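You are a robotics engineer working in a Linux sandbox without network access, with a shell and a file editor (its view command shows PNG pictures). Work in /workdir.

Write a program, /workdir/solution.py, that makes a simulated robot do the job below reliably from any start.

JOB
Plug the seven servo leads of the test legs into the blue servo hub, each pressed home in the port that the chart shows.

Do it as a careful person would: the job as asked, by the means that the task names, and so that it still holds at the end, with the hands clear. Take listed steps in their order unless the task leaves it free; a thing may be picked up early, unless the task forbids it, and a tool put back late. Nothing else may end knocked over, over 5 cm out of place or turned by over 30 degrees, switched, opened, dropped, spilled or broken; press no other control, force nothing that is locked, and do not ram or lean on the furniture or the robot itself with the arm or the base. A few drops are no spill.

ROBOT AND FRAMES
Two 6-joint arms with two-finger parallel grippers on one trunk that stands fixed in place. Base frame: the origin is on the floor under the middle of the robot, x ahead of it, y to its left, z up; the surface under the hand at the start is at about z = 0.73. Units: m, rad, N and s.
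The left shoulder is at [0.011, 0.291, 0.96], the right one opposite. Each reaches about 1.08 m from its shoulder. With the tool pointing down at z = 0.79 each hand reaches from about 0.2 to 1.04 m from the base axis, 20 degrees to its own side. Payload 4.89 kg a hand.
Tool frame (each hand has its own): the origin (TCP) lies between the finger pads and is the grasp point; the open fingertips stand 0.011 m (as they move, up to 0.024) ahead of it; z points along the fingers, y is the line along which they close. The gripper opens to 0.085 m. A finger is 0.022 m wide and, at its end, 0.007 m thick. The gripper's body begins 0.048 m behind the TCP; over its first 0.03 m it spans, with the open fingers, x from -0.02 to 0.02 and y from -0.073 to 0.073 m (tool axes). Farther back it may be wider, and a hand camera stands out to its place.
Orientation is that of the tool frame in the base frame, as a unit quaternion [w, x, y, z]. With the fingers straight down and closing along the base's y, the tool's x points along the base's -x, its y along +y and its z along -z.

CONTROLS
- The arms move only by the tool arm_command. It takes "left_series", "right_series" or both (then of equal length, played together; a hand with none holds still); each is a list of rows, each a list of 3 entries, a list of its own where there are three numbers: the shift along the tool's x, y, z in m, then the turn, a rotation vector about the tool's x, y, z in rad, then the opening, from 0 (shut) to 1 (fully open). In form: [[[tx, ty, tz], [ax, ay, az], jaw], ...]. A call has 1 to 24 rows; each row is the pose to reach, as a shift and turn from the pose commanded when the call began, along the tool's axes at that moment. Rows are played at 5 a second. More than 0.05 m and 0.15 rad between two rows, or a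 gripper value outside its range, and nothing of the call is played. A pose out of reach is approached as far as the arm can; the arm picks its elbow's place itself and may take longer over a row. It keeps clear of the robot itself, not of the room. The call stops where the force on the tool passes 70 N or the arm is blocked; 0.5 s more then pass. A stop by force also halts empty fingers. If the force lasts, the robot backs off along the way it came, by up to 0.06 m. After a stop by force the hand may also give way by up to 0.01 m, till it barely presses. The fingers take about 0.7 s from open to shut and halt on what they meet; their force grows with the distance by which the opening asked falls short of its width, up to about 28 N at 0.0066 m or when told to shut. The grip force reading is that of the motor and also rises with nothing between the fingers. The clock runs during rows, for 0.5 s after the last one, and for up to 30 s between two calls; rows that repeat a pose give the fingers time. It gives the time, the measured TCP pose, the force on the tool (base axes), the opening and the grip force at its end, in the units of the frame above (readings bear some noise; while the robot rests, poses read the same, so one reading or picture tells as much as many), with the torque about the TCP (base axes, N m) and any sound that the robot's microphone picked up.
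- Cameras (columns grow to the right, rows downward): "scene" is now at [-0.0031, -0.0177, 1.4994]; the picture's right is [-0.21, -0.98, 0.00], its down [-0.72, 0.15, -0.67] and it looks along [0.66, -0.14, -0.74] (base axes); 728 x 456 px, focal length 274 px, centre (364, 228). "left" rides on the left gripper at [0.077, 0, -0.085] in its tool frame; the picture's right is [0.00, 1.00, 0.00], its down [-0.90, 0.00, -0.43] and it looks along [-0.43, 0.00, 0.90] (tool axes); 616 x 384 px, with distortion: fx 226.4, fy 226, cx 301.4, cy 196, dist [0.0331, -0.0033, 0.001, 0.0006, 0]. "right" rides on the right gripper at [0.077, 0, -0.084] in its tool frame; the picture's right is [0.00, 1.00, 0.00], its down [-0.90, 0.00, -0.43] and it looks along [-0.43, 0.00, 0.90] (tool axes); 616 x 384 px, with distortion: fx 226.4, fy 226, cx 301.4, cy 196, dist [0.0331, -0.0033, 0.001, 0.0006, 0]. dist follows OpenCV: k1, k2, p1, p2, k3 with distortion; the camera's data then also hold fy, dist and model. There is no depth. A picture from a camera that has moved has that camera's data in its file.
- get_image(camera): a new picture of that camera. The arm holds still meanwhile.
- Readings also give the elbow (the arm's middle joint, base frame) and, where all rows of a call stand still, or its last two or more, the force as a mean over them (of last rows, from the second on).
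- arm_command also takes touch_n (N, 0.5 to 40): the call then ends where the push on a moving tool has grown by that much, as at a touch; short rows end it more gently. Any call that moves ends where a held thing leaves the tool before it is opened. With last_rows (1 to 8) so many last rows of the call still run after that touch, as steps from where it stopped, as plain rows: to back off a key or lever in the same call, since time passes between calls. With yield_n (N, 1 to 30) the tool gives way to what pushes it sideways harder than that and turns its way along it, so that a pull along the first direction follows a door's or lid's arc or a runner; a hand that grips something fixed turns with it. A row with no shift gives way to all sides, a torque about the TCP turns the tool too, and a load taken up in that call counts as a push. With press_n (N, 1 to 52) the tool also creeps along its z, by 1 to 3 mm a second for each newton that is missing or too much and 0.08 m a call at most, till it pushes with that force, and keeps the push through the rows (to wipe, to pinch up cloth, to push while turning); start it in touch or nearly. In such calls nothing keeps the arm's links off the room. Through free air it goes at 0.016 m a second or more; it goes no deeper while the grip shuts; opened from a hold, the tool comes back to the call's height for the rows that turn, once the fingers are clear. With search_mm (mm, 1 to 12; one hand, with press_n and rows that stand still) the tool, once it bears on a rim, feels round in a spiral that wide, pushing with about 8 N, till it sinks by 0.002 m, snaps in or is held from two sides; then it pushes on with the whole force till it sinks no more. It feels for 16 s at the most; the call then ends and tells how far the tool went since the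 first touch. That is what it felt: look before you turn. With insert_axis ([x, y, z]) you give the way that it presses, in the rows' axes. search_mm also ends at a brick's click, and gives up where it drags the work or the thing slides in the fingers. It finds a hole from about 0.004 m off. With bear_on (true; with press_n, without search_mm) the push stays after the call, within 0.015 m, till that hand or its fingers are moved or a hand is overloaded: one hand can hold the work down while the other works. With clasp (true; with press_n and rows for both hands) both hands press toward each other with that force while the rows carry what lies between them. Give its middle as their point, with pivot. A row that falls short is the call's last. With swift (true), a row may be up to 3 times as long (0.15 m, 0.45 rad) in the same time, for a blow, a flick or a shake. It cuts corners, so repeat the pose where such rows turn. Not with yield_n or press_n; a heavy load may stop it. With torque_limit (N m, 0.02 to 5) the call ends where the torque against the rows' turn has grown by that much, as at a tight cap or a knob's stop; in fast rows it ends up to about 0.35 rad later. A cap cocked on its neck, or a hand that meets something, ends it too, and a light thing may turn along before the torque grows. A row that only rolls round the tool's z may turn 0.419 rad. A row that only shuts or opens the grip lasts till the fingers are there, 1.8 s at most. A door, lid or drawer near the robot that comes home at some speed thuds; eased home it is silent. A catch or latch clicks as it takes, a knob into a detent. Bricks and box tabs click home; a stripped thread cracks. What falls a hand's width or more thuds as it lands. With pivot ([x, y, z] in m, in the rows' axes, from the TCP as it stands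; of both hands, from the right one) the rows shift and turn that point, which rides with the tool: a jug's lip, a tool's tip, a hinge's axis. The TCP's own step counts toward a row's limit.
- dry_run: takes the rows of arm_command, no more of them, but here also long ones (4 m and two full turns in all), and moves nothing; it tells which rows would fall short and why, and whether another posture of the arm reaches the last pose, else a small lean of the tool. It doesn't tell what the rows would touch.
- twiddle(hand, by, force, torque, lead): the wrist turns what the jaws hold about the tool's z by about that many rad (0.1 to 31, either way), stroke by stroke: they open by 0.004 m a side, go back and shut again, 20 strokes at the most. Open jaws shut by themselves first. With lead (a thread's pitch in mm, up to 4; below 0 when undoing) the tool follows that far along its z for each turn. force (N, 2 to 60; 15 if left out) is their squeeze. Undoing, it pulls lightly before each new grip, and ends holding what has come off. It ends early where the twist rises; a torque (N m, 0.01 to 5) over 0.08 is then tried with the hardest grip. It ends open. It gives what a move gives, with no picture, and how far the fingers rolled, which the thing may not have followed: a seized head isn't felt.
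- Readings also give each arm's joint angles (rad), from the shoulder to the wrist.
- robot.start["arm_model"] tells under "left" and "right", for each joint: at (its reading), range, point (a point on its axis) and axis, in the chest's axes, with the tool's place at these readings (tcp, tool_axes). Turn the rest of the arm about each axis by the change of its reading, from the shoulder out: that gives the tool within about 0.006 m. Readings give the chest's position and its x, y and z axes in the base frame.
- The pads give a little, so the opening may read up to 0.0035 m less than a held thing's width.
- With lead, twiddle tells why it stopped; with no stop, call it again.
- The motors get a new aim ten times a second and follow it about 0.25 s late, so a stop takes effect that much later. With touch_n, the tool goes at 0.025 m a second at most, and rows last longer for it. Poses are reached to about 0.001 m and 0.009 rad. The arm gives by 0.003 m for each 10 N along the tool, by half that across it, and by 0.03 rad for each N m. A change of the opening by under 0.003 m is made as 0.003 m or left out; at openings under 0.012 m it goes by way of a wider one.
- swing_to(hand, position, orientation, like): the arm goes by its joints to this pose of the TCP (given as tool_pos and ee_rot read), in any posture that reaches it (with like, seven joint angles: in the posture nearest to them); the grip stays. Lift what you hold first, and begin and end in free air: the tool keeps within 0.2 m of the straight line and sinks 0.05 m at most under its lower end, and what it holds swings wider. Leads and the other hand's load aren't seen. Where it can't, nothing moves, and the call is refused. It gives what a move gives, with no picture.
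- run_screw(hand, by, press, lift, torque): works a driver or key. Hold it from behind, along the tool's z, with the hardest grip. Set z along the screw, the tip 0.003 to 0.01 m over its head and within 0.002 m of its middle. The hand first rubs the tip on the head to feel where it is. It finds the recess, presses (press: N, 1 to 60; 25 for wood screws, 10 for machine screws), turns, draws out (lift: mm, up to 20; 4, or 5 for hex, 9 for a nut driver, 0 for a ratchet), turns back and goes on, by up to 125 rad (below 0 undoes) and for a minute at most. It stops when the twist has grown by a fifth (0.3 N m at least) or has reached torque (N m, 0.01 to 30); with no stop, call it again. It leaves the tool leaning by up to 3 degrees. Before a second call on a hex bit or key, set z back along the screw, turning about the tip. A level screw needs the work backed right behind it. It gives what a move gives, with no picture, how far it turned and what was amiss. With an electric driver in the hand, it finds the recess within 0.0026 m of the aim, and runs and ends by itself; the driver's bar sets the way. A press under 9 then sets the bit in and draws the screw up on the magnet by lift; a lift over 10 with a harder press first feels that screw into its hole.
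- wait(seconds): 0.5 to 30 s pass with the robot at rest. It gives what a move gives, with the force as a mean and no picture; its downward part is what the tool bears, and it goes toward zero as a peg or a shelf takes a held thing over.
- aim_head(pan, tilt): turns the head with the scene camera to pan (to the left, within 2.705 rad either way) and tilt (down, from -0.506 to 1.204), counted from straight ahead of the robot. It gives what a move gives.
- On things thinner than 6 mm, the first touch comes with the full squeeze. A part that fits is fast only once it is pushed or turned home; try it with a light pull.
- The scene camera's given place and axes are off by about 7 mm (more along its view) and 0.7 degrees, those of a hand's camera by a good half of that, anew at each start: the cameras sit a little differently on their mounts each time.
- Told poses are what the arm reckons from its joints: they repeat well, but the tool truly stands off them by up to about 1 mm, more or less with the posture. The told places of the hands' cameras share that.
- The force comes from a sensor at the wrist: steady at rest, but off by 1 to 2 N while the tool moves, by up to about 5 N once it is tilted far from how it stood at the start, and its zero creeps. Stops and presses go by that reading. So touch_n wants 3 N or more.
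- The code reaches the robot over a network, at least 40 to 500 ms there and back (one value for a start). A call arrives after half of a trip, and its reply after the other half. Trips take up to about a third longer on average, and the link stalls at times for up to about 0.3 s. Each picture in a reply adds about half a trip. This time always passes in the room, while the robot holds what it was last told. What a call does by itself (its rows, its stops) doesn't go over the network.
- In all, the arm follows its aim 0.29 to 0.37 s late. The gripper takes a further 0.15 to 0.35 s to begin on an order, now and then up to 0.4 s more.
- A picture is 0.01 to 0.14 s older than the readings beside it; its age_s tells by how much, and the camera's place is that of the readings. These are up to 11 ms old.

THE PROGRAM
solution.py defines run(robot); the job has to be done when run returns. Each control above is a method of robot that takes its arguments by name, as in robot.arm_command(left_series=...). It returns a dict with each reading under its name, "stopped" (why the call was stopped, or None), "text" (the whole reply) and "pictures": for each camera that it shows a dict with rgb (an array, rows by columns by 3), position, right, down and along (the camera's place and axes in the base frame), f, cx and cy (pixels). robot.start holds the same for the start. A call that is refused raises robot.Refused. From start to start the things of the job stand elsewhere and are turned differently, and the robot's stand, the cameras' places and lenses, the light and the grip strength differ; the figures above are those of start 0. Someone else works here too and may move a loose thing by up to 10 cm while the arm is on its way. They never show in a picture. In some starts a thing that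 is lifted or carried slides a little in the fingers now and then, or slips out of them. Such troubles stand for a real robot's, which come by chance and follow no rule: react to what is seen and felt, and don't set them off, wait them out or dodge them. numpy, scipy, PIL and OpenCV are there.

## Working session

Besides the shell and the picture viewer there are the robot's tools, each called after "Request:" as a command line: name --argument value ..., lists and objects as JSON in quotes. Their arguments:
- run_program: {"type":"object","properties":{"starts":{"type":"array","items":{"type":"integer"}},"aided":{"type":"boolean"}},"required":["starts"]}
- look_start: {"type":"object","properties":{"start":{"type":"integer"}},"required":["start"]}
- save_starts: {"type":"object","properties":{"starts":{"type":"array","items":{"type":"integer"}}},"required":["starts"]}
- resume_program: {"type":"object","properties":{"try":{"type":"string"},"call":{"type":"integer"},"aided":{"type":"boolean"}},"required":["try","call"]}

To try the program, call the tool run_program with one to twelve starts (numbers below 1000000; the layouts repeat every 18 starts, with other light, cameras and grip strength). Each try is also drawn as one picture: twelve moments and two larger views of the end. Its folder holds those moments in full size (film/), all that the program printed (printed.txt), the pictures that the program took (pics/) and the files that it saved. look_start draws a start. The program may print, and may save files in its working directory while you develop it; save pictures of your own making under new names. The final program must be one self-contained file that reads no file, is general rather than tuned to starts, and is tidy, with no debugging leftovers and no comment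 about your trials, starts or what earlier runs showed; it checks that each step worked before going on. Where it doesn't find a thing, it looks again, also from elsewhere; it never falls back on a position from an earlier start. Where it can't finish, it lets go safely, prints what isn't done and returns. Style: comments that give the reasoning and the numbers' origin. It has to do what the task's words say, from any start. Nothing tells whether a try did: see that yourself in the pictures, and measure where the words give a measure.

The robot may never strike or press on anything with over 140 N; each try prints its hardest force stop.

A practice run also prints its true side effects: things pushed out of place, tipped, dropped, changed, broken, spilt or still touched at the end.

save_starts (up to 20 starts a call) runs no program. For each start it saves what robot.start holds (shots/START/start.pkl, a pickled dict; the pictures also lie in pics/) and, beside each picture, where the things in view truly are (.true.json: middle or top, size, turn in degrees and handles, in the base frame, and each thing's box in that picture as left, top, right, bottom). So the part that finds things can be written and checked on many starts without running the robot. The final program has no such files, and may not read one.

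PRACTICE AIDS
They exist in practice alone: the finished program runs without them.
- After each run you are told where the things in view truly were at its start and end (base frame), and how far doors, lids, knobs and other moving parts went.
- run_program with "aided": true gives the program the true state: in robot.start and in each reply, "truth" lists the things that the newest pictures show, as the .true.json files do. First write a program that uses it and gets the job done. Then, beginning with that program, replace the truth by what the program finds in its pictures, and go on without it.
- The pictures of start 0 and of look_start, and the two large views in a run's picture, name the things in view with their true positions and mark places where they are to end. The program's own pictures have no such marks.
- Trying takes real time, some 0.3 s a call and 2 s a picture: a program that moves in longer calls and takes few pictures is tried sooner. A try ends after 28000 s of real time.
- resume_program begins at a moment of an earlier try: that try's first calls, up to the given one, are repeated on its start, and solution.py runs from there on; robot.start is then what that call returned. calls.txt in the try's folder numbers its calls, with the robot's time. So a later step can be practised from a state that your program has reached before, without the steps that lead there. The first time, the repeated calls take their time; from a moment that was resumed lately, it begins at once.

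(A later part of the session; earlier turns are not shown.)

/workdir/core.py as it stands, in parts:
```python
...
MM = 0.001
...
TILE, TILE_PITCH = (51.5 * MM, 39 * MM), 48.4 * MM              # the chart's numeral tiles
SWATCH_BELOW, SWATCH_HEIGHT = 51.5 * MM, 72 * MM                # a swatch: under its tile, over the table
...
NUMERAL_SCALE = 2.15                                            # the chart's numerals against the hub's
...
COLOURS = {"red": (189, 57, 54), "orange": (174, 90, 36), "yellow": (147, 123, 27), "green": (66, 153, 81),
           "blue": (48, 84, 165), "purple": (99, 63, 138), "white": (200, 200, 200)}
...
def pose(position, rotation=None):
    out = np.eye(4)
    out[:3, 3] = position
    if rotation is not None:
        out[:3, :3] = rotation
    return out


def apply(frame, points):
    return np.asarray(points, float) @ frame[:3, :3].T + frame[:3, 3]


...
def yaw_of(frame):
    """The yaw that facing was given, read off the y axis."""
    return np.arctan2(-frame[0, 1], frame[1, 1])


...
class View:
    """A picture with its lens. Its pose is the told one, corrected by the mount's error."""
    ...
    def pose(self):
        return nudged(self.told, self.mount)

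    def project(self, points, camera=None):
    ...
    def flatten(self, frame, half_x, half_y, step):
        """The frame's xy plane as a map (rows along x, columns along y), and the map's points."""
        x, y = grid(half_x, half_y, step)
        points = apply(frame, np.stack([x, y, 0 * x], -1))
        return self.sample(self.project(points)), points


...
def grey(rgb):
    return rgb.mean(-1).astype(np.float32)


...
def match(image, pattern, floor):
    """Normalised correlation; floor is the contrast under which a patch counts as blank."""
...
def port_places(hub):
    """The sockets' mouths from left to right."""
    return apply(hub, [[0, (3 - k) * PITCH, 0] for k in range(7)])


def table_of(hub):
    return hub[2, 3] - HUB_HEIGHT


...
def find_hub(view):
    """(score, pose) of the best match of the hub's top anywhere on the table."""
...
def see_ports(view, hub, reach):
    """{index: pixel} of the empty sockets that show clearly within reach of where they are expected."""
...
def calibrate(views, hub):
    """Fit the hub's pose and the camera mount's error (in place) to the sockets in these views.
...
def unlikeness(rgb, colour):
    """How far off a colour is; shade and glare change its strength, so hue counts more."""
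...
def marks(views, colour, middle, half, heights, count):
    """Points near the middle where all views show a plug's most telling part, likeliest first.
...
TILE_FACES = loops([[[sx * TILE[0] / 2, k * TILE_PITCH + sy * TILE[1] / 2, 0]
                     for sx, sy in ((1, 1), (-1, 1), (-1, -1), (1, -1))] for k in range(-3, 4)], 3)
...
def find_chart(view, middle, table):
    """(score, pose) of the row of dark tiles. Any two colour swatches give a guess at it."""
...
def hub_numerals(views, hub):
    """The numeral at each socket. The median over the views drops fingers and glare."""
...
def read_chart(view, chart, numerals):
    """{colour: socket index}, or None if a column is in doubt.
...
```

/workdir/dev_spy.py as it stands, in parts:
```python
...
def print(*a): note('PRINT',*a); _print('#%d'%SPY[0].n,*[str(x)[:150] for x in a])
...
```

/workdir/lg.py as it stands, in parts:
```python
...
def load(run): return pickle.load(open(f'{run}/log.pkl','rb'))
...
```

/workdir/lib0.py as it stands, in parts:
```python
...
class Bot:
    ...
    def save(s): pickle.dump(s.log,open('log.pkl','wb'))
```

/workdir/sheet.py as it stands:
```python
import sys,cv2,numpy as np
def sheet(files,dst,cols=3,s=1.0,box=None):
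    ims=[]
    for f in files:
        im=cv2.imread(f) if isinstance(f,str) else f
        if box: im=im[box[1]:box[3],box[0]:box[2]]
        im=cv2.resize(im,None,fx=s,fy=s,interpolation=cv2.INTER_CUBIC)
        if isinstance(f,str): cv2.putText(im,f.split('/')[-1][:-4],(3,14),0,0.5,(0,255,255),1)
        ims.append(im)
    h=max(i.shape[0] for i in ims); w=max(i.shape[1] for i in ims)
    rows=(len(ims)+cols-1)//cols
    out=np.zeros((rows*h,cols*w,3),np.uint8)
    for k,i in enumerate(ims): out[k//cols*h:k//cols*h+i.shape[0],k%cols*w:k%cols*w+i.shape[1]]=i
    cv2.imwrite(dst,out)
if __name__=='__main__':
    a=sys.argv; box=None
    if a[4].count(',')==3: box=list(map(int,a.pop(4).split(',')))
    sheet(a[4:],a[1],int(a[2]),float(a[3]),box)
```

```bash
cd /workdir && sed -n 545,625p solution.py && sed -n 835,985p solution.py
```

```text
# ---------------------------------------------------------------- the legs and the chart
# Chart frame: origin in the middle numeral's tile, x up the board, y to the left along the row.

TILE_FACES = loops([[[sx * TILE[0] / 2, k * TILE_PITCH + sy * TILE[1] / 2, 0]
                     for sx, sy in ((1, 1), (-1, 1), (-1, -1), (1, -1))] for k in range(-3, 4)], 3)
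PLATE_FACES = block((PLATE[0] / 2, PLATE[1] / 2, 0), (PLATE[0] / 2, PLATE[1] / 2, PLATE[2]), 16)


def find_legs(views, hub):
    """(score, pose) of the wooden plate that the legs stand on, anywhere within a lead's length of the hub."""
    def score(poses, level):
        blur = 4.0 if level < 2 else 1.6
        return np.mean([standout(view, slopes(view, "wood", blur), poses, PLATE_FACES) for view in views], 0)

    starts = [hub @ pose([x, y, -HUB_HEIGHT]) for x in np.arange(0.1, 0.3, 0.01) for y in np.arange(-0.2, 0.2, 0.01)]
    return climb(score, starts, [10 * MM, 10 * MM, 0, 0, 0, 0.3])


def find_chart(view, middle, table):
    """(score, pose) of the row of dark tiles. Any two colour swatches give a guess at it."""
    spots = [spot for colour in COLOURS if colour != "white"
             for spot in marks([view], colour, middle, (0.25, 0.4), [table + SWATCH_HEIGHT], 2)]
    starts = []
    for first in spots:
        for second in spots:
            x, y, _ = second - first
            if y > max(1.5 * TILE_PITCH, abs(x)):
                axes = turn([0, 0, np.arctan2(-x, y)]) @ turn([0, CHART_LEAN - np.pi / 2, 0])
                starts += [pose(first, axes) @ pose([SWATCH_BELOW, k * TILE_PITCH, 0]) for k in range(-1, 4)]
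    if not starts:
        return 0.0, None

    def score(poses, level):
        return -standout(view, slopes(view, None, 2.0 if level < 2 else 0.9), poses, TILE_FACES) / np.sqrt(7)

    return climb(score, starts, [6 * MM, 6 * MM, 15 * MM, 0.08, 0.08, 0.04], 1000, 7)


def hub_numerals(views, hub):
    """The numeral at each socket. The median over the views drops fingers and glare."""
    def glyph(view, place):
        flat = grey(view.flatten(pose(place, hub[:3, :3]) @ pose([-DIGIT_AHEAD, 0, 0]), 10 * MM, 8 * MM, MM / 2)[0])
        return (flat - flat.mean()) / (flat.std() + 5)

    return [np.median([glyph(view, place) for view in views], 0) for place in port_places(hub)]


def read_chart(view, chart, numerals):
    """{colour: socket index}, or None if a column is in doubt.

    The chart is set in the hub's typeface, so its numerals are matched against the hub's own.
    """
    likeness, offness = [], []
    for k in range(-3, 4):
        tile = chart @ pose([0, k * TILE_PITCH, 0])
        flat = grey(view.flatten(tile, 26 * MM, 21 * MM, NUMERAL_SCALE * MM / 2)[0])
        likeness.append([match(flat, numeral, 2).max() for numeral in numerals])
        swatch = np.median(view.flatten(tile @ pose([-SWATCH_BELOW, 0, 0]), 9 * MM, 6 * MM, 3 * MM)[0], (0, 1))
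        offness.append([unlikeness(swatch, colour) for colour in COLOURS])
    sockets, colours = np.argmax(likeness, 1), np.argmin(offness, 1)
    if len(set(sockets)) < 7 or len(set(colours)) < 7 or np.max(likeness, 1).min() < 0.6:
        return None
    return {list(COLOURS)[colour]: int(socket) for colour, socket in zip(colours, sockets)}


# ---------------------------------------------------------------- the arms

class Mishap(Exception):
    """A step did not work; the text says how."""


class Stopped(Mishap):
    """The robot ended a move early: at a touch, or because the held thing was gone."""


# Half the hand's outline from the fingertips back: z, inner y, outer y, half x. The sizes are the
# robot's stated ones, filled in from its pictures. The fingers' y counts from the pads.
FINGER_OUTLINE = np.array([[23.5, 0, 7, 11], [12, 0, 12, 11], [-14, 0, 15, 13.5], [-27, 0, 31, 13.5]]) * MM
PALM_OUTLINE = np.array([[-62, 0, 68, 20], [-80, 0, 66, 38], [-140, 0, 50, 45], [-300, 0, 60, 60]]) * MM
FINGERTIP = FINGER_OUTLINE[0, 0]
CAMERA_PLACE, CAMERA_HALF = np.array([77, 0, -85]) * MM, 25 * MM
                yield off_table(tool, opening, table), opening


def over(port, ahead, height):
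    """The pose of an upright plug this far in front of a socket, with its nose this high over the hub."""
    return port @ pose([ahead, 0, -NOSE - height])


class Job:
    def __init__(self, robot):
        self.left, self.right = self.arms = [Arm(robot, "left"), Arm(robot, "right")]
        self.hub = self.legs = None
        self.furniture = []
        self.ports = {}     # colour: socket index, from the chart
        self.seen = {}      # colour: where the loose plug was last seen
        self.rests = {}     # colour: where it first lay flat, with its lead at ease
        self.home = set()   # the colours that are plugged in
        self.proud = {}     # colour: how far it stands over home

    # ------------------------------------------------------------ getting about

    def local(self, point):
        return apply(np.linalg.inv(self.hub), point)

    def obstacles(self, but=None):
        """Boxes round all that the hand must not touch, except the plug that it is after."""
        body = ([-THICK / 2, -WIDE / 2, -LONG - BOOT], [THICK / 2, WIDE / 2, NOSE])
        plugs = [self.left.port(self.ports[colour]) if colour in self.home else self.seen.get(colour)
                 for colour in self.ports if colour != but]
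        return self.furniture + [box(plug, *body) for plug in plugs if plug is not None]

    def room(self, tools, opening, but=None):
        return clearance(tools, hand_points(opening), self.obstacles(but)).min()

    def flight(self, arm, goal):
        """The way to a goal over everything on the table, the arches of the leads too."""
        start, end = (raised(each, TABLE_Z + SAFE_HEIGHT) for each in (arm.aim, goal))
        # The wrist cannot turn all the way round, so a wide turn goes by the straight-ahead pose.
        middle = [pose((start[:3, 3] + end[:3, 3]) / 2, facing(0, 0))] if gap(start, end)[1] > 2 else []
        return [start, *middle, end, goal]

    def park(self, arm):
        """Move the hand high and to its own side, out of the other one's way."""
        rest = pose([0.48, arm.side * 0.40, 1.02], facing(0, 0))
        if gap(arm.aim, rest)[0] > 0.02:
            arm.move(*self.flight(arm, rest))

    def take_over(self, arm):
        self.park(self.right if arm is self.left else self.left)

    def fly(self, arm, goal):
        self.take_over(arm)
        arm.move(*self.flight(arm, goal))

    def can_fly(self, arm, *goals):
        self.take_over(arm)
        return arm.reaches(*self.flight(arm, goals[0]), *goals[1:])

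    def nearer_first(self, point):
        return self.arms if self.local(point)[1] > 0 else self.arms[::-1]

    # ------------------------------------------------------------ getting to know the bench

    def meet_hub(self, arm):
        """Find the hub and calibrate this arm's camera on it; gives the pictures."""
        # From 0.29 m over the table the camera sees about 0.7 by 0.4 m; these places cover the arms' reach.
        for x, y in ((0.52, arm.side * 0.08), (0.45, -arm.side * 0.1), (0.62, arm.side * 0.25), (0.62, 0)):
            self.fly(arm, pose([x, y, 1.02], facing(0, 0)))
            views = [arm.look()]
            hub = find_hub(views[0])[1]
            if len(see_ports(views[0], hub, 9 * MM)) < 3:
                continue
            # Leans and a yaw make the mount's error and the hub's place show differently.
            for x, z, yaw, leans in ((0, 0.11, 0, (-40, -25, -15)), (0.02, 0.06, 0, (-5, 5)),
                                     (0, 0.07, -arm.side * 50, (5, 15)), (-0.01, 0.09, 0, (40,))):
                goals = (hub @ pose([x, 0, z], facing(*np.radians([yaw, lean]))) for lean in leans)
                goal = next((each for each in goals if arm.reaches(shifted(each, [0.01, 0, 0]))), None)
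                if goal is not None:
                    arm.move(goal)
                    views.append(arm.look())
            hub, count, miss = calibrate(views, hub)
            # Ten unknowns want about twice as many sockets, and a good fit is within half a pixel.
            if count >= 18 and miss < 0.4:
                arm.hub = hub
                return views
            arm.mount[:] = 0
        raise Mishap("the hub is not to be seen")

    def meet_legs(self, arm, views):
        for y in (0.1, -0.1, None):
            score, self.legs = find_legs(views, self.hub)
            # Feet, leads and fingers hide much of the plate's outline.
            if score > 0.2:
                self.furniture += [box(self.legs, *FEET_BOX), box(self.legs, *LEGS_BOX)]
                return
            if y is not None:
                self.fly(arm, self.hub @ pose([0.05, y, 0.2], facing(0, 0.2)))
                views = [arm.look()]
        raise Mishap("the legs are not to be seen")

    def meet_chart(self, numerals):
        """Look along the back of the table till the chart can be read."""
        for x, y in ((0.04, 0.28), (0.0, 0.38), (0.02, 0.15), (0.04, -0.28), (0.0, -0.1), (-0.05, 0.28)):
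            arm = self.left if y > 0 else self.right
            self.fly(arm, self.hub @ pose([x, y, 0.24], facing(0, np.radians(38))))
            view = arm.look()
            score, chart = find_chart(view, apply(self.hub, [0.3, y, 0]), arm.table)
            self.ports = score > 0.6 and read_chart(view, chart, numerals) or {}
            if self.ports:
                # The board, with 15 mm to spare.
                self.furniture.append(box(chart, [-0.15, -0.195, -0.1], [0.08, 0.195, 0.015]))
                return
        raise Mishap("the chart cannot be read")

    def survey(self):
        """Find hub, legs and chart, and note where the plugs lie."""
        for arm in self.arms:
            self.park(arm)
        self.meet_hub(self.right)
        views = self.meet_hub(self.left)
        self.hub = self.left.hub
        # The hub with 1.5 mm to spare, and the tabs that it is screwed down by.
        self.furniture = [box(self.hub, [-HUB_FRONT - 1.5 * MM, -HUB_HALF - 1.5 * MM, -HUB_HEIGHT],
                              [HUB_BACK + 1.5 * MM, HUB_HALF + 1.5 * MM, 1.5 * MM]),
                          box(self.hub, [-0.018, -0.128, -HUB_HEIGHT], [0.012, 0.128, 6 * MM - HUB_HEIGHT])]
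        self.meet_legs(self.left, views)
        self.meet_chart(hub_numerals(views, self.hub))
        for x, y in LOOKOUTS:
            if len(self.seen) < len(self.ports):
                middle = apply(self.hub, [x, y, 0])
                arm, views = self.look_down(middle)
                for colour in self.ports:
                    if colour not in self.seen:
                        score, plug = find_lying(views, colour, arm.hub, middle, (0.1, 0.18))
                        if score > FAIR_FIT:
                            self.seen[colour] = self.rests[colour] = plug

    def hemmed_in(self, frame):
        """Whether a plug or a hand is between hub and legs."""
        x, y, _ = self.local(frame[:3, 3])
        return x > HUB_BACK and abs(y) < HUB_HALF

    def order(self):
        """First what lies between hub and legs, before other leads arch over it. Then side by side,
        the plug that passes most sockets first, so that none is carried under a lead."""
        def rank(colour):
            if colour not in self.seen or self.hemmed_in(self.seen[colour]):
                return 0, 0
            return (1, self.ports[colour]) if self.local(self.seen[colour][:3, 3])[1] < 0 else (2, -self.ports[colour])

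        return sorted(self.ports, key=rank)
```

```bash
cd /workdir && python3 -c "
from PIL import Image
n=['039_left','041_left','044_left','046_left','050_right','053_right','057_left']
W=Image.new('RGB',(616*3,384*3))
for i,k in enumerate(n):
    W.paste(Image.open(f'runs/037_start49/pics/{k}.png'),((i%3)*616,(i//3)*384))
W.save('tmp_49.png')
"; ls; cat lg.py sh.py | head -60
```

```text
cam0.py
core.py
core_old.py
crop.py
dev_aided.py
dev_drop.py
dev_spy.py
dev_x.py
lg.py
lib0.py
meta2.pkl
mk.sh
mkx.py
o1.txt
o2.txt
pics
runs
sh.py
sheet.py
shots
solution.py
src
src_v1
src_v2
src_v3
src_v4
src_v5
start0
t1.py
t10.py
t11.py
t2.py
t20.py
t21.py
t22.py
t23.py
t24.py
t25.py
t26.py
t27.py
t28.py
t29.py
t3.py
t30.py
t31.py
t32.py
t33.py
t34.py
t35.py
t36.py
t4.py
t5.py
t6.py
t7.py
t8.py
t9.py
t_hub.py
tmp_49.png
v
x1.py
x2.py
x3.py
x3m.py
x4.py
x5.py
x6.py
x7.py
x8.py
x9.py
import sys,pickle,cv2,numpy as np,re
from sheet import sheet
def load(run): return pickle.load(open(f'{run}/log.pkl','rb'))
def show(run,pat,dst='v/a.png',cols=3,s=1.0,box=None,gamma=1.0):
    ims=[]
    for n,tag,c,st,g in load(run):
        if re.search(pat,f'{n} {tag} {c}'):
            im=g['pictures'][c]['rgb'][...,::-1].copy()
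            if box: im=im[box[1]:box[3],box[0]:box[2]]
            im=(255*(im/255.)**gamma).astype(np.uint8)
            im=cv2.resize(im,None,fx=s,fy=s,interpolation=cv2.INTER_CUBIC)
            cv2.putText(im,f'{n} {tag} {c}',(3,14),0,0.5,(0,255,255),1); ims.append(im)
    sheet(ims,dst,cols); print(len(ims))
if __name__=='__main__':
    a=sys.argv
    show(a[1],a[2],a[3] if len(a)>3 else 'v/a.png',int(a[4]) if len(a)>4 else 3,float(a[5]) if len(a)>5 else 1,list(map(int,a[6].split(','))) if len(a)>6 else None,float(a[7]) if len(a)>7 else 1)
import glob,cv2,sys
from sheet import sheet
d=sorted(glob.glob('/workdir/runs/*'))[-1]
fs=sorted(glob.glob(d+'/pics/*'+sys.argv[1]+'.png'))[-int(sys.argv[2]):]
b=list(map(int,sys.argv[3].split(','))); s=float(sys.argv[4])
ims=[]
for f in fs:
    im=cv2.imread(f)[b[1]:b[3],b[0]:b[2]]; im=cv2.resize(im,None,fx=s,fy=s,interpolation=cv2.INTER_CUBIC)
    if len(sys.argv)>6: im=cv2.rotate(im,cv2.ROTATE_180)
    cv2.putText(im,f[-14:],(3,14),0,0.5,(0,255,255),1); ims.append(im)
sheet(ims,'/workdir/v/a.png',int(sys.argv[5]))
```

View /workdir/tmp_49.png

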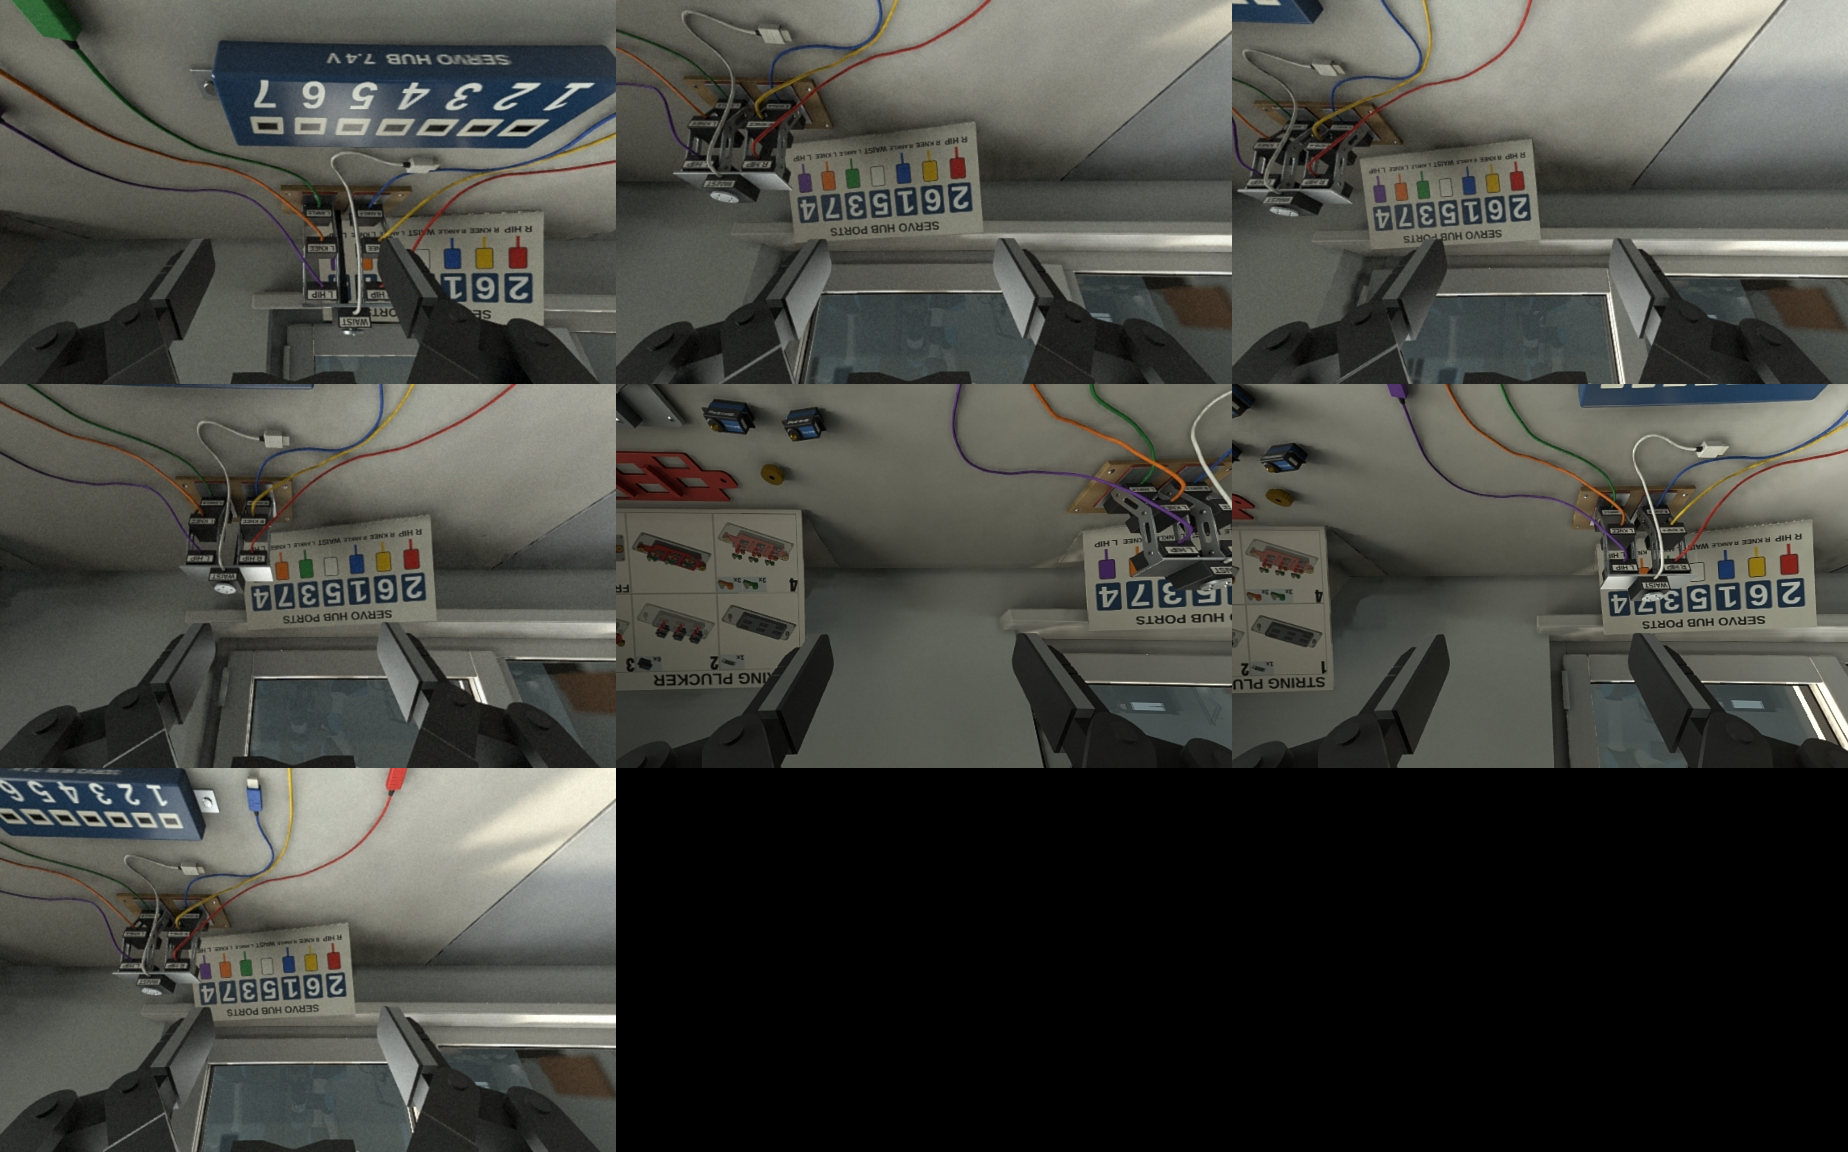

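```bash
cd /workdir && sed -n 330,470p solution.py; cat runs/037_start49/pics/041_left.json; cat mk.sh
```

```text
def loops(corners, pieces):
    """Closed runs of points round four-cornered faces."""
    corners = np.asarray(corners, float)
    share = (np.arange(pieces) / pieces)[:, None]
    points = corners[:, :, None] * (1 - share) + np.roll(corners, -1, 1)[:, :, None] * share
    return np.concatenate([points.reshape(len(corners), -1, 3), corners[:, :1]], 1)


def block(rear, front, pieces):
    """The faces between two rectangles (half x, half y, z), each anticlockwise as seen from outside."""
    back, ahead = ([[sx * x, sy * y, z] for sx, sy in ((1, 1), (-1, 1), (-1, -1), (1, -1))]
                   for x, y, z in (rear, front))
    return loops([[back[k - 1], back[k], ahead[k], ahead[k - 1]] for k in range(4)] + [back[::-1], ahead], pieces)


BODY_FACES = block((THICK / 2, WIDE / 2, -LONG), (THICK / 2, WIDE / 2, 0), 4)
NOSE_FACES = block((2.5 * MM, 5.5 * MM, 0), (2.5 * MM, 5.5 * MM, NOSE), 2)[:4]
# The body at half its size: what is left to test for overlaps when a fit is 3 mm off.
BODY_CORE = (BODY_FACES.reshape(-1, 3) - [0, 0, LONG / 2]) / 2
BOOT_FACES = block((2 * MM, 2 * MM, -LONG - BOOT), (2.8 * MM, 2.8 * MM, -LONG), 2)[:5]


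def placed(poses, points):
    """The points in each of many frames."""
    flat = np.asarray(points, float).reshape(-1, 3) @ poses[:, :3, :3].transpose(0, 2, 1) + poses[:, None, :3, 3]
    return flat.reshape(len(poses), *np.shape(points))


def standout(view, slope, poses, faces, lit=False):
    """For each pose, how evenly the map rises all round into the faces that the camera sees: -1 to 1.

    Edges between two seen faces cancel, which leaves the outline. With lit, a face counts as far
    as it looks up: a white side is no brighter than the table.
    """
    points = placed(poses, faces)
    pixels = view.project(points)
    step, middle = np.diff(pixels, axis=2), (pixels[:, :, 1:] + pixels[:, :, :-1]) / 2
    rise = view.sample(middle.reshape(len(poses), -1, 2), slope, cv2.INTER_LINEAR).reshape(middle.shape)
    rise = rise * view.inside(middle)[..., None]
    inflow = (rise[..., 0] * step[..., 1] - rise[..., 1] * step[..., 0]).sum(2)
    area = (middle[..., 1] * step[..., 0]).sum(2)
    weight = (area > 0).astype(float)
    if lit:
        normals = np.cross(faces[:, 1] - faces[:, 0], faces[:, -2] - faces[:, 0])
        normals /= np.linalg.norm(normals, axis=1, keepdims=True)
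        weight *= np.clip(1.4 * poses[:, 2, :3] @ normals.T, 0, 1)
    # An outline is about 4.2 times as long as the root of the area inside it.
    return (weight * inflow).sum(1) / (4.2 * np.sqrt(np.maximum(area, 0).sum(1)) + 1e-6)


def plug_score(views, colour):
    """A measure for climb of how well a plug explains the pictures: coloured body, black boot, pale nose."""
    def score(poses, level):
        # Blurred edges draw from farther, sharp ones place better.
        blur, total = 1.6 if level < 2 else 0.9, 0
        for view in views:
            bright = slopes(view, None, blur)
            body = standout(view, slopes(view, colour, blur), poses, BODY_FACES, lit=colour == "white")
            boot = -standout(view, bright, poses, BOOT_FACES)
            nose = standout(view, bright, poses, NOSE_FACES, lit=True)
            # The parts count about by their outlines' lengths; the minimum rewards having both.
            total = total + 0.45 * body + 0.25 * boot + 0.15 * nose + 0.15 * np.minimum(body, boot)
        return total / len(views)

    return score


def scatter(poses, spread, count, dice):
    """Copies of the poses, each shifted and turned at random in its own axes."""
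    steps = dice.uniform(-1, 1, (count, 6)) * spread
    moves = np.tile(np.eye(4), (count, 1, 1))
    moves[:, :3, 3], moves[:, :3, :3] = steps[:, :3], turn(steps[:, 3:])
    return poses[np.arange(count) % len(poses)] @ moves


def climb(score, starts, spread, count=600, rounds=6):
    """(score, pose) of the best pose found by scattering ever closer round the best so far."""
    dice = np.random.default_rng(0)
    best, spread = np.reshape(starts, (-1, 4, 4)), np.asarray(spread, float)
    for level in range(rounds):
        poses = np.concatenate([best, scatter(best, spread * 0.5 ** level, count, dice)])
        values = score(poses, level)
        best = poses[np.argsort(-values)[:max(1, count // 50 >> level)]]
    return values.max(), best[0]


def shows(views, plug, colour):
    """Whether the body has this colour, as far as leads and glare leave it to be seen.

    Sockets and numerals are white too, but hold black or blue. So white must be white all over,
    with nothing darker than a shadow makes it: 0.35 of the brightest.
    """
    points = apply(plug, [[[0, y * MM, z * MM] for y in (-4, 0, 4) for z in (-4, -7.5, -11, -14.5, -18)]])
    seen = np.concatenate([view.sample(view.project(points)) for view in views])
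    right = (colour_of(seen) == colour) & (grey(seen) > 0.35 * grey(seen).max(1, keepdims=True))
    return right.mean() > (0.88 if colour == "white" else 0.5)


def centre_of(plug):
    return apply(plug, [0, 0, -LONG / 2])


def lying(place, yaw, table, pitch=0.0):
    """A plug on the table with its body's middle over the place; at yaw 0 its nose points to the robot.

    With a pitch it lies nose down, as when its lead props it up.
    """
    plug = pose([place[0], place[1], 0], facing(yaw, pitch - np.pi / 2)) @ pose([0, 0, LONG / 2])
    lowest = min(apply(plug, faces)[..., 2].min() for faces in (BODY_FACES, NOSE_FACES, BOOT_FACES))
    return shifted(plug, UP * (table - lowest))


def pitch_of(plug):
    return np.arcsin(np.clip(-plug[2, 2], -1, 1))


def levelled(plug, table):
    """The pose as the pads will leave it, or None unless the plug lies about broad side down on the table."""
    x, y, z = -plug[:3, 2]
    level = lying(centre_of(plug), np.arctan2(y, x), table, pitch_of(plug))
    # Closing pads roll a plug back from 25 degrees. Its nose may point 35 degrees down or 12 up.
    if abs(plug[2, 1]) < 0.42 and -0.2 < z < 0.57 and abs(centre_of(plug)[2] - centre_of(level)[2]) < 5 * MM:
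        return level
    return None


def marks(views, colour, middle, half, heights, count):
    """Points near the middle where all views show a plug's most telling part, likeliest first.

    That is the body's colour or, as white is much like the table, the black boot.
    """
    step, layers = 1.5 * MM, []
    for height in heights:
        maps = []
        for view in views:
            x, y = grid(half[0], half[1], step)
            pixels = view.project(np.stack([x + middle[0], y + middle[1], 0 * x + height], -1))
            bright = view.sample(pixels, grey(view.rgb), cv2.INTER_LINEAR)
            around = cv2.GaussianBlur(bright, (0, 0), 5) + 10
            if colour == "white":
                # Closing fills dark spots and lines alike; the opening then drops the lines.
{"position": [0.5851, 0.1245, 1.0205], "right": [-0.0003, 1.0, 0.0007], "down": [0.4428, -0.0005, 0.8966], "along": [0.8966, 0.0007, -0.4428], "f": 226.4, "cx": 301.4, "cy": 196.0, "fy": 226.0, "dist": [0.0331, -0.0033, 0.001, 0.0006, 0], "model": "radial", "age_s": 0.041}cd /workdir; cat src/a_base.py src/b_hub.py src/c_plug.py src/d_chart.py src/e_arm.py src/f_job.py > core.py; cat core.py "$@" > solution.py; python3 -c "import solution" && wc -l solution.py
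```

```bash
cd /workdir && cat > t40.py <<'E'
import json,sys,glob,numpy as np,cv2
from PIL import Image
from core import *
def pic(f):
    d=json.load(open(f[:-4]+'.json')); d['rgb']=np.array(Image.open(f).convert('RGB')); return d
run='runs/037_start49'
m=np.zeros(6)
vs=[View(pic(f'{run}/pics/{n}_left.png'),m) for n in ('023','028','031','035','039')]
hub=find_hub(vs[0])[1]
hub,c,miss=calibrate(vs,hub); print(c,miss,hub[:3,3],m)
num=hub_numerals(vs,hub)
ims=[]
for n,y in (('041',.28),('044',.38),('046',.15),('057',.28)):
    v=View(pic(f'{run}/pics/{n}_left.png'),m)
    s,ch=find_chart(v,apply(hub,[.3,y,0]),table_of(hub))
    print(n,s,None if ch is None else ch[:3,3].round(3), read_chart(v,ch,num) if ch is not None else None)
    im=np.array(Image.open(f'{run}/pics/{n}_left.png').convert('RGB'))[...,::-1].copy()
    im=cv2.resize(im,None,fx=2,fy=2)
    if ch is not None:
        for f in apply(ch,TILE_FACES):
            cv2.polylines(im,[(v.project(f)*2+.5).astype(np.int32)],True,(0,0,255),1)
        L=[];O=[]
        for k in range(-3,4):
            tile = ch @ pose([0, k * TILE_PITCH, 0])
            flat = grey(v.flatten(tile, 26 * MM, 21 * MM, NUMERAL_SCALE * MM / 2)[0])
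            L.append([match(flat, q, 2).max() for q in num])
            sw=np.median(v.flatten(tile @ pose([-SWATCH_BELOW, 0, 0]), 9 * MM, 6 * MM, 3 * MM)[0], (0, 1))
            O.append([unlikeness(sw, c) for c in COLOURS]); print(sw.round())
        print(np.round(L,2)); print(np.round(O,2))
    for colour in COLOURS:
        if colour!='white':
            for sp in marks([v],colour,apply(hub,[.3,y,0]),(.25,.4),[table_of(hub)+SWATCH_HEIGHT],2):
                cv2.circle(im,tuple((v.project(sp)*2).astype(int)),4,COLOURS[colour][::-1],-1); cv2.circle(im,tuple((v.project(sp)*2).astype(int)),5,(0,0,0),1)
    ims.append(im[:600,:900])
cv2.imwrite('v/a.png',np.vstack([np.hstack(ims[:2]),np.hstack(ims[2:])]))
cv2.imwrite('v/b.png',cv2.resize(np.hstack([np.clip(q*50+100,0,255) for q in num]).astype(np.uint8),None,fx=4,fy=4))
E
python3 t40.py; sed -n 470,500p solution.py
```

```text
25 0.032028466470165995 [ 0.65703187 -0.15531121  0.76098721] [ 0.00233634  0.00022957  0.00169586  0.00247684  0.00922494 -0.0004816 ]
041 0.9600862200727354 [0.968 0.062 0.845] None
[59. 44. 82.]
[116.  63.  34.]
[34. 73. 42.]
[112. 114. 114.]
[24. 43. 86.]
[111.  90.  19.]
[101.  29.  26.]
[[0.45 0.98 0.29 0.45 0.18 0.3  0.28]
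 [0.5  0.19 0.27 0.24 0.99 0.27 0.28]
 [0.98 0.42 0.69 0.7  0.48 0.36 0.25]
 [0.7  0.31 0.98 0.85 0.25 0.35 0.27]
 [0.56 0.37 0.37 0.36 0.5  0.35 0.21]
 [0.66 0.46 0.82 0.98 0.24 0.31 0.35]
 [0.73 0.22 0.43 0.47 0.63 0.35 0.31]]
[[0.23 0.22 0.21 0.18 0.12 0.02 0.14]
 [0.1  0.03 0.13 0.28 0.27 0.27 0.26]
 [0.27 0.25 0.22 0.02 0.23 0.19 0.18]
 [0.17 0.16 0.15 0.1  0.13 0.08 0.  ]
 [0.32 0.29 0.28 0.29 0.   0.19 0.26]
 [0.22 0.12 0.01 0.3  0.28 0.27 0.29]
 [0.   0.13 0.26 0.35 0.35 0.36 0.35]]
044 0.8394279556196753 [0.955 0.067 0.851] None
[68. 53. 89.]
[126.  72.  45.]
[44. 81. 50.]
[122. 123. 121.]
[31. 49. 89.]
[120.  99.  27.]
[109.  35.  32.]
[[0.44 0.98 0.28 0.42 0.19 0.29 0.27]
 [0.48 0.18 0.26 0.23 0.97 0.26 0.27]
 [0.95 0.41 0.66 0.69 0.47 0.35 0.26]
 [0.71 0.34 0.97 0.87 0.26 0.34 0.27]
 [0.51 0.38 0.32 0.33 0.47 0.3  0.19]
 [0.64 0.48 0.77 0.95 0.23 0.25 0.34]
 [0.73 0.25 0.41 0.48 0.6  0.3  0.3 ]]
[[0.21 0.21 0.2  0.17 0.12 0.03 0.12]
 [0.1  0.04 0.12 0.26 0.26 0.25 0.23]
 [0.25 0.23 0.2  0.03 0.21 0.17 0.15]
 [0.17 0.15 0.14 0.1  0.14 0.09 0.  ]
 [0.3  0.28 0.26 0.26 0.02 0.17 0.23]
 [0.21 0.12 0.01 0.28 0.27 0.25 0.27]
 [0.01 0.11 0.24 0.32 0.33 0.33 0.32]]
046 0.902979984731938 [0.965 0.062 0.847] None
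[205. 214. 229.]
[114.  60.  24.]
[29. 73. 38.]
[112. 116. 114.]
[21. 41. 85.]
[113.  93.  15.]
[102.  27.  24.]
[[0.47 0.98 0.29 0.42 0.18 0.26 0.24]
 [0.49 0.19 0.26 0.23 0.98 0.25 0.27]
 [0.98 0.4  0.69 0.71 0.48 0.33 0.23]
 [0.71 0.33 0.97 0.85 0.27 0.34 0.27]
 [0.57 0.38 0.38 0.37 0.51 0.35 0.2 ]
 [0.69 0.43 0.83 0.98 0.25 0.33 0.35]
 [0.72 0.2  0.42 0.43 0.63 0.4  0.31]]
[[0.18 0.17 0.16 0.11 0.12 0.08 0.03]
 [0.12 0.01 0.13 0.33 0.3  0.31 0.3 ]
 [0.29 0.28 0.25 0.01 0.25 0.22 0.21]
 [0.18 0.16 0.15 0.1  0.13 0.09 0.01]
 [0.34 0.31 0.29 0.31 0.01 0.21 0.29]
 [0.24 0.14 0.01 0.31 0.29 0.28 0.31]
 [0.01 0.13 0.27 0.36 0.37 0.38 0.37]]
057 0.9124752551165446 [0.965 0.062 0.847] None
[64. 47. 85.]
[128.  71.  36.]
[37. 81. 45.]
[124. 126. 121.]
[27. 48. 90.]
[126. 103.  22.]
[112.  34.  29.]
[[0.44 0.97 0.29 0.45 0.16 0.31 0.28]
 [0.49 0.2  0.27 0.24 0.99 0.26 0.29]
 [0.97 0.42 0.69 0.7  0.47 0.36 0.26]
 [0.7  0.32 0.97 0.86 0.24 0.34 0.26]
 [0.56 0.36 0.36 0.35 0.5  0.34 0.21]
 [0.66 0.47 0.8  0.97 0.23 0.29 0.34]
 [0.74 0.23 0.43 0.47 0.62 0.35 0.31]]
[[0.22 0.22 0.21 0.18 0.12 0.02 0.13]
 [0.11 0.02 0.12 0.29 0.28 0.28 0.26]
 [0.27 0.25 0.22 0.01 0.23 0.2  0.19]
 [0.17 0.15 0.14 0.1  0.14 0.09 0.01]
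 [0.31 0.29 0.27 0.27 0.01 0.19 0.25]
 [0.22 0.12 0.01 0.3  0.28 0.27 0.29]
 [0.01 0.12 0.25 0.35 0.35 0.36 0.35]]
                # Closing fills dark spots and lines alike; the opening then drops the lines.
                spots = cv2.morphologyEx(bright, cv2.MORPH_BLACKHAT, np.ones((9, 9)))
                spots = cv2.GaussianBlur(spots, (0, 0), 1.2) - cv2.GaussianBlur(spots, (0, 0), 4)
            else:
                spots = view.sample(pixels, colour_map(view, colour), cv2.INTER_LINEAR)
                spots = cv2.GaussianBlur(cv2.morphologyEx(spots, cv2.MORPH_OPEN, np.ones((4, 4))), (0, 0), 3)
                spots = spots - cv2.GaussianBlur(spots, (0, 0), 9)
            maps.append(spots / around * view.inside(pixels))
        layers.append(np.min(maps, 0))
    best, level = np.max(layers, 0), np.argmax(layers, 0)
    peaks = np.argwhere((best == cv2.dilate(best, np.ones((9, 9)))) & (best > 0.02))
    # Sockets, screws and the other boots are dark spots too.
    peaks = peaks[np.argsort(-best[tuple(peaks.T)])][:10 * count if colour == "white" else count]
    return [np.array([x[r, c] + middle[0], y[r, c] + middle[1], heights[level[r, c]]]) for r, c in peaks]


def about(mark, colour, rotations):
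    """Plug poses with these rotations that have their telling part on the mark."""
    poses = np.tile(pose(mark), (len(rotations), 1, 1))
    poses[:, :3, :3] = rotations
    return poses @ pose([0, 0, LONG + BOOT / 2 if colour == "white" else LONG / 2])


def best_at_marks(views, colour, hub, spots, rotations, spread):
    """(score, pose) of the best plug of this colour that has one of the rotations on one of the spots."""
    def sifted(fits):
        fits = [(value, plug) for value, plug in fits
                if shows(views, plug, colour) and not buried(hub, apply(plug, BODY_CORE))]
        return sorted(fits, key=lambda fit: -fit[0])

    score = plug_score(views, colour)
```

View /workdir/v/a.png

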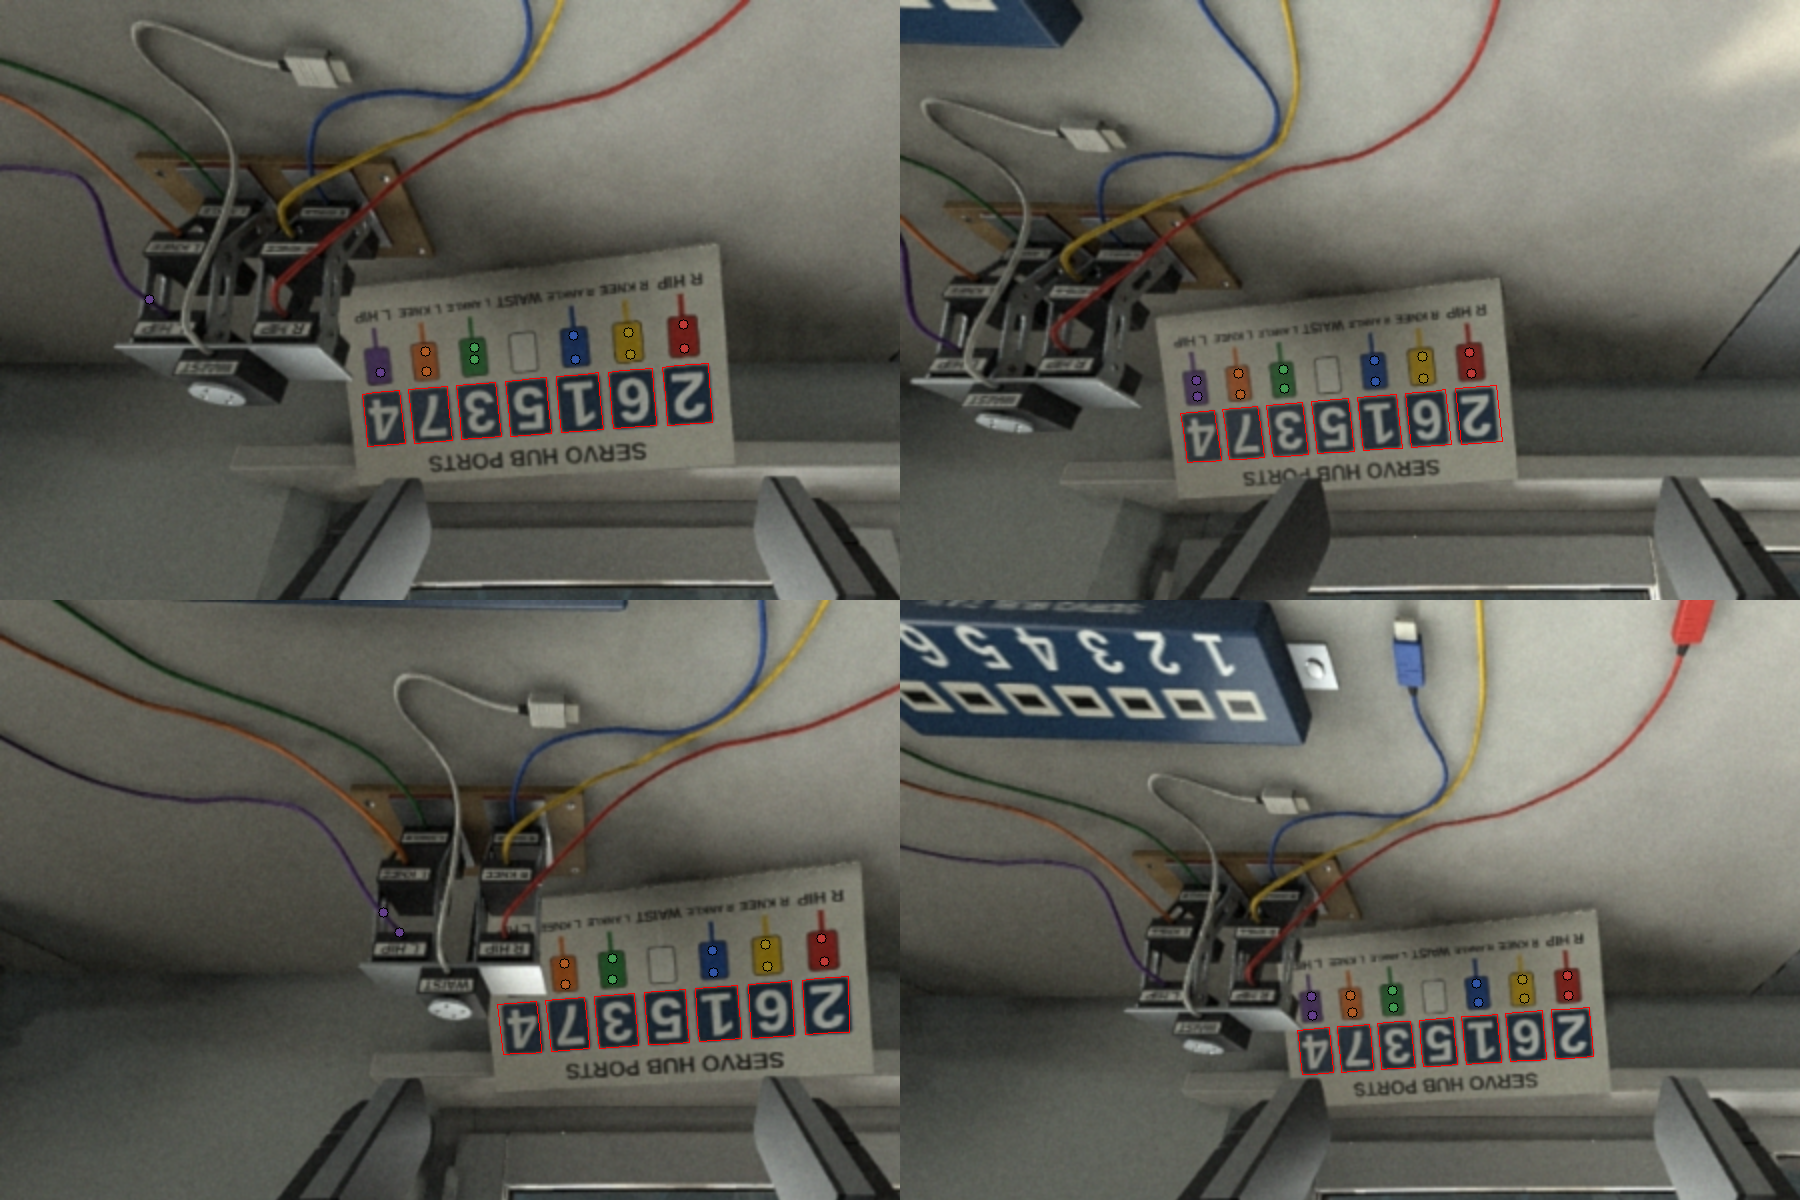

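```bash
cd /workdir && cat > t41.py <<'E'
import json,sys,glob,numpy as np,cv2
from PIL import Image
from core import *
def pic(f):
    d=json.load(open(f[:-4]+'.json')); d['rgb']=np.array(Image.open(f).convert('RGB')); return d
run='runs/037_start49'
ims=[]
for n in ('005_right','023_left','028_left','031_left'):
    v=View(pic(f'{run}/pics/{n}.png'),np.zeros(6))
    s,hub=find_hub(v); print(n,s,hub[:3,3],np.degrees(yaw_of(hub)),list(see_ports(v,hub,9*MM)))
    im=np.array(Image.open(f'{run}/pics/{n}.png').convert('RGB'))[...,::-1].copy()
    for p in v.project(port_places(hub)): cv2.circle(im,tuple(p.astype(int)),3,(0,0,255),1)
    ims.append(im)
cv2.imwrite('v/a.png',cv2.resize(np.vstack([np.hstack(ims[:2]),np.hstack(ims[2:])]),None,fx=1.3,fy=1.3))
E
python3 t41.py
```

```text
005_right 0.33743995428085327 [ 0.664 -0.1    0.76 ] -0.0 [0, 1, 2, 3, 4, 5, 6]
023_left 0.5311225652694702 [ 0.66032618 -0.16447721  0.76      ] 1.5000000000000002 [0, 1, 2, 3, 4]
028_left 0.7348195314407349 [ 0.658 -0.104  0.76 ] -0.0 [0, 1, 2, 3, 4, 5, 6]
031_left 0.7310709953308105 [ 0.658 -0.102  0.76 ] -0.0 [0, 1, 2, 3, 4, 5, 6]
```

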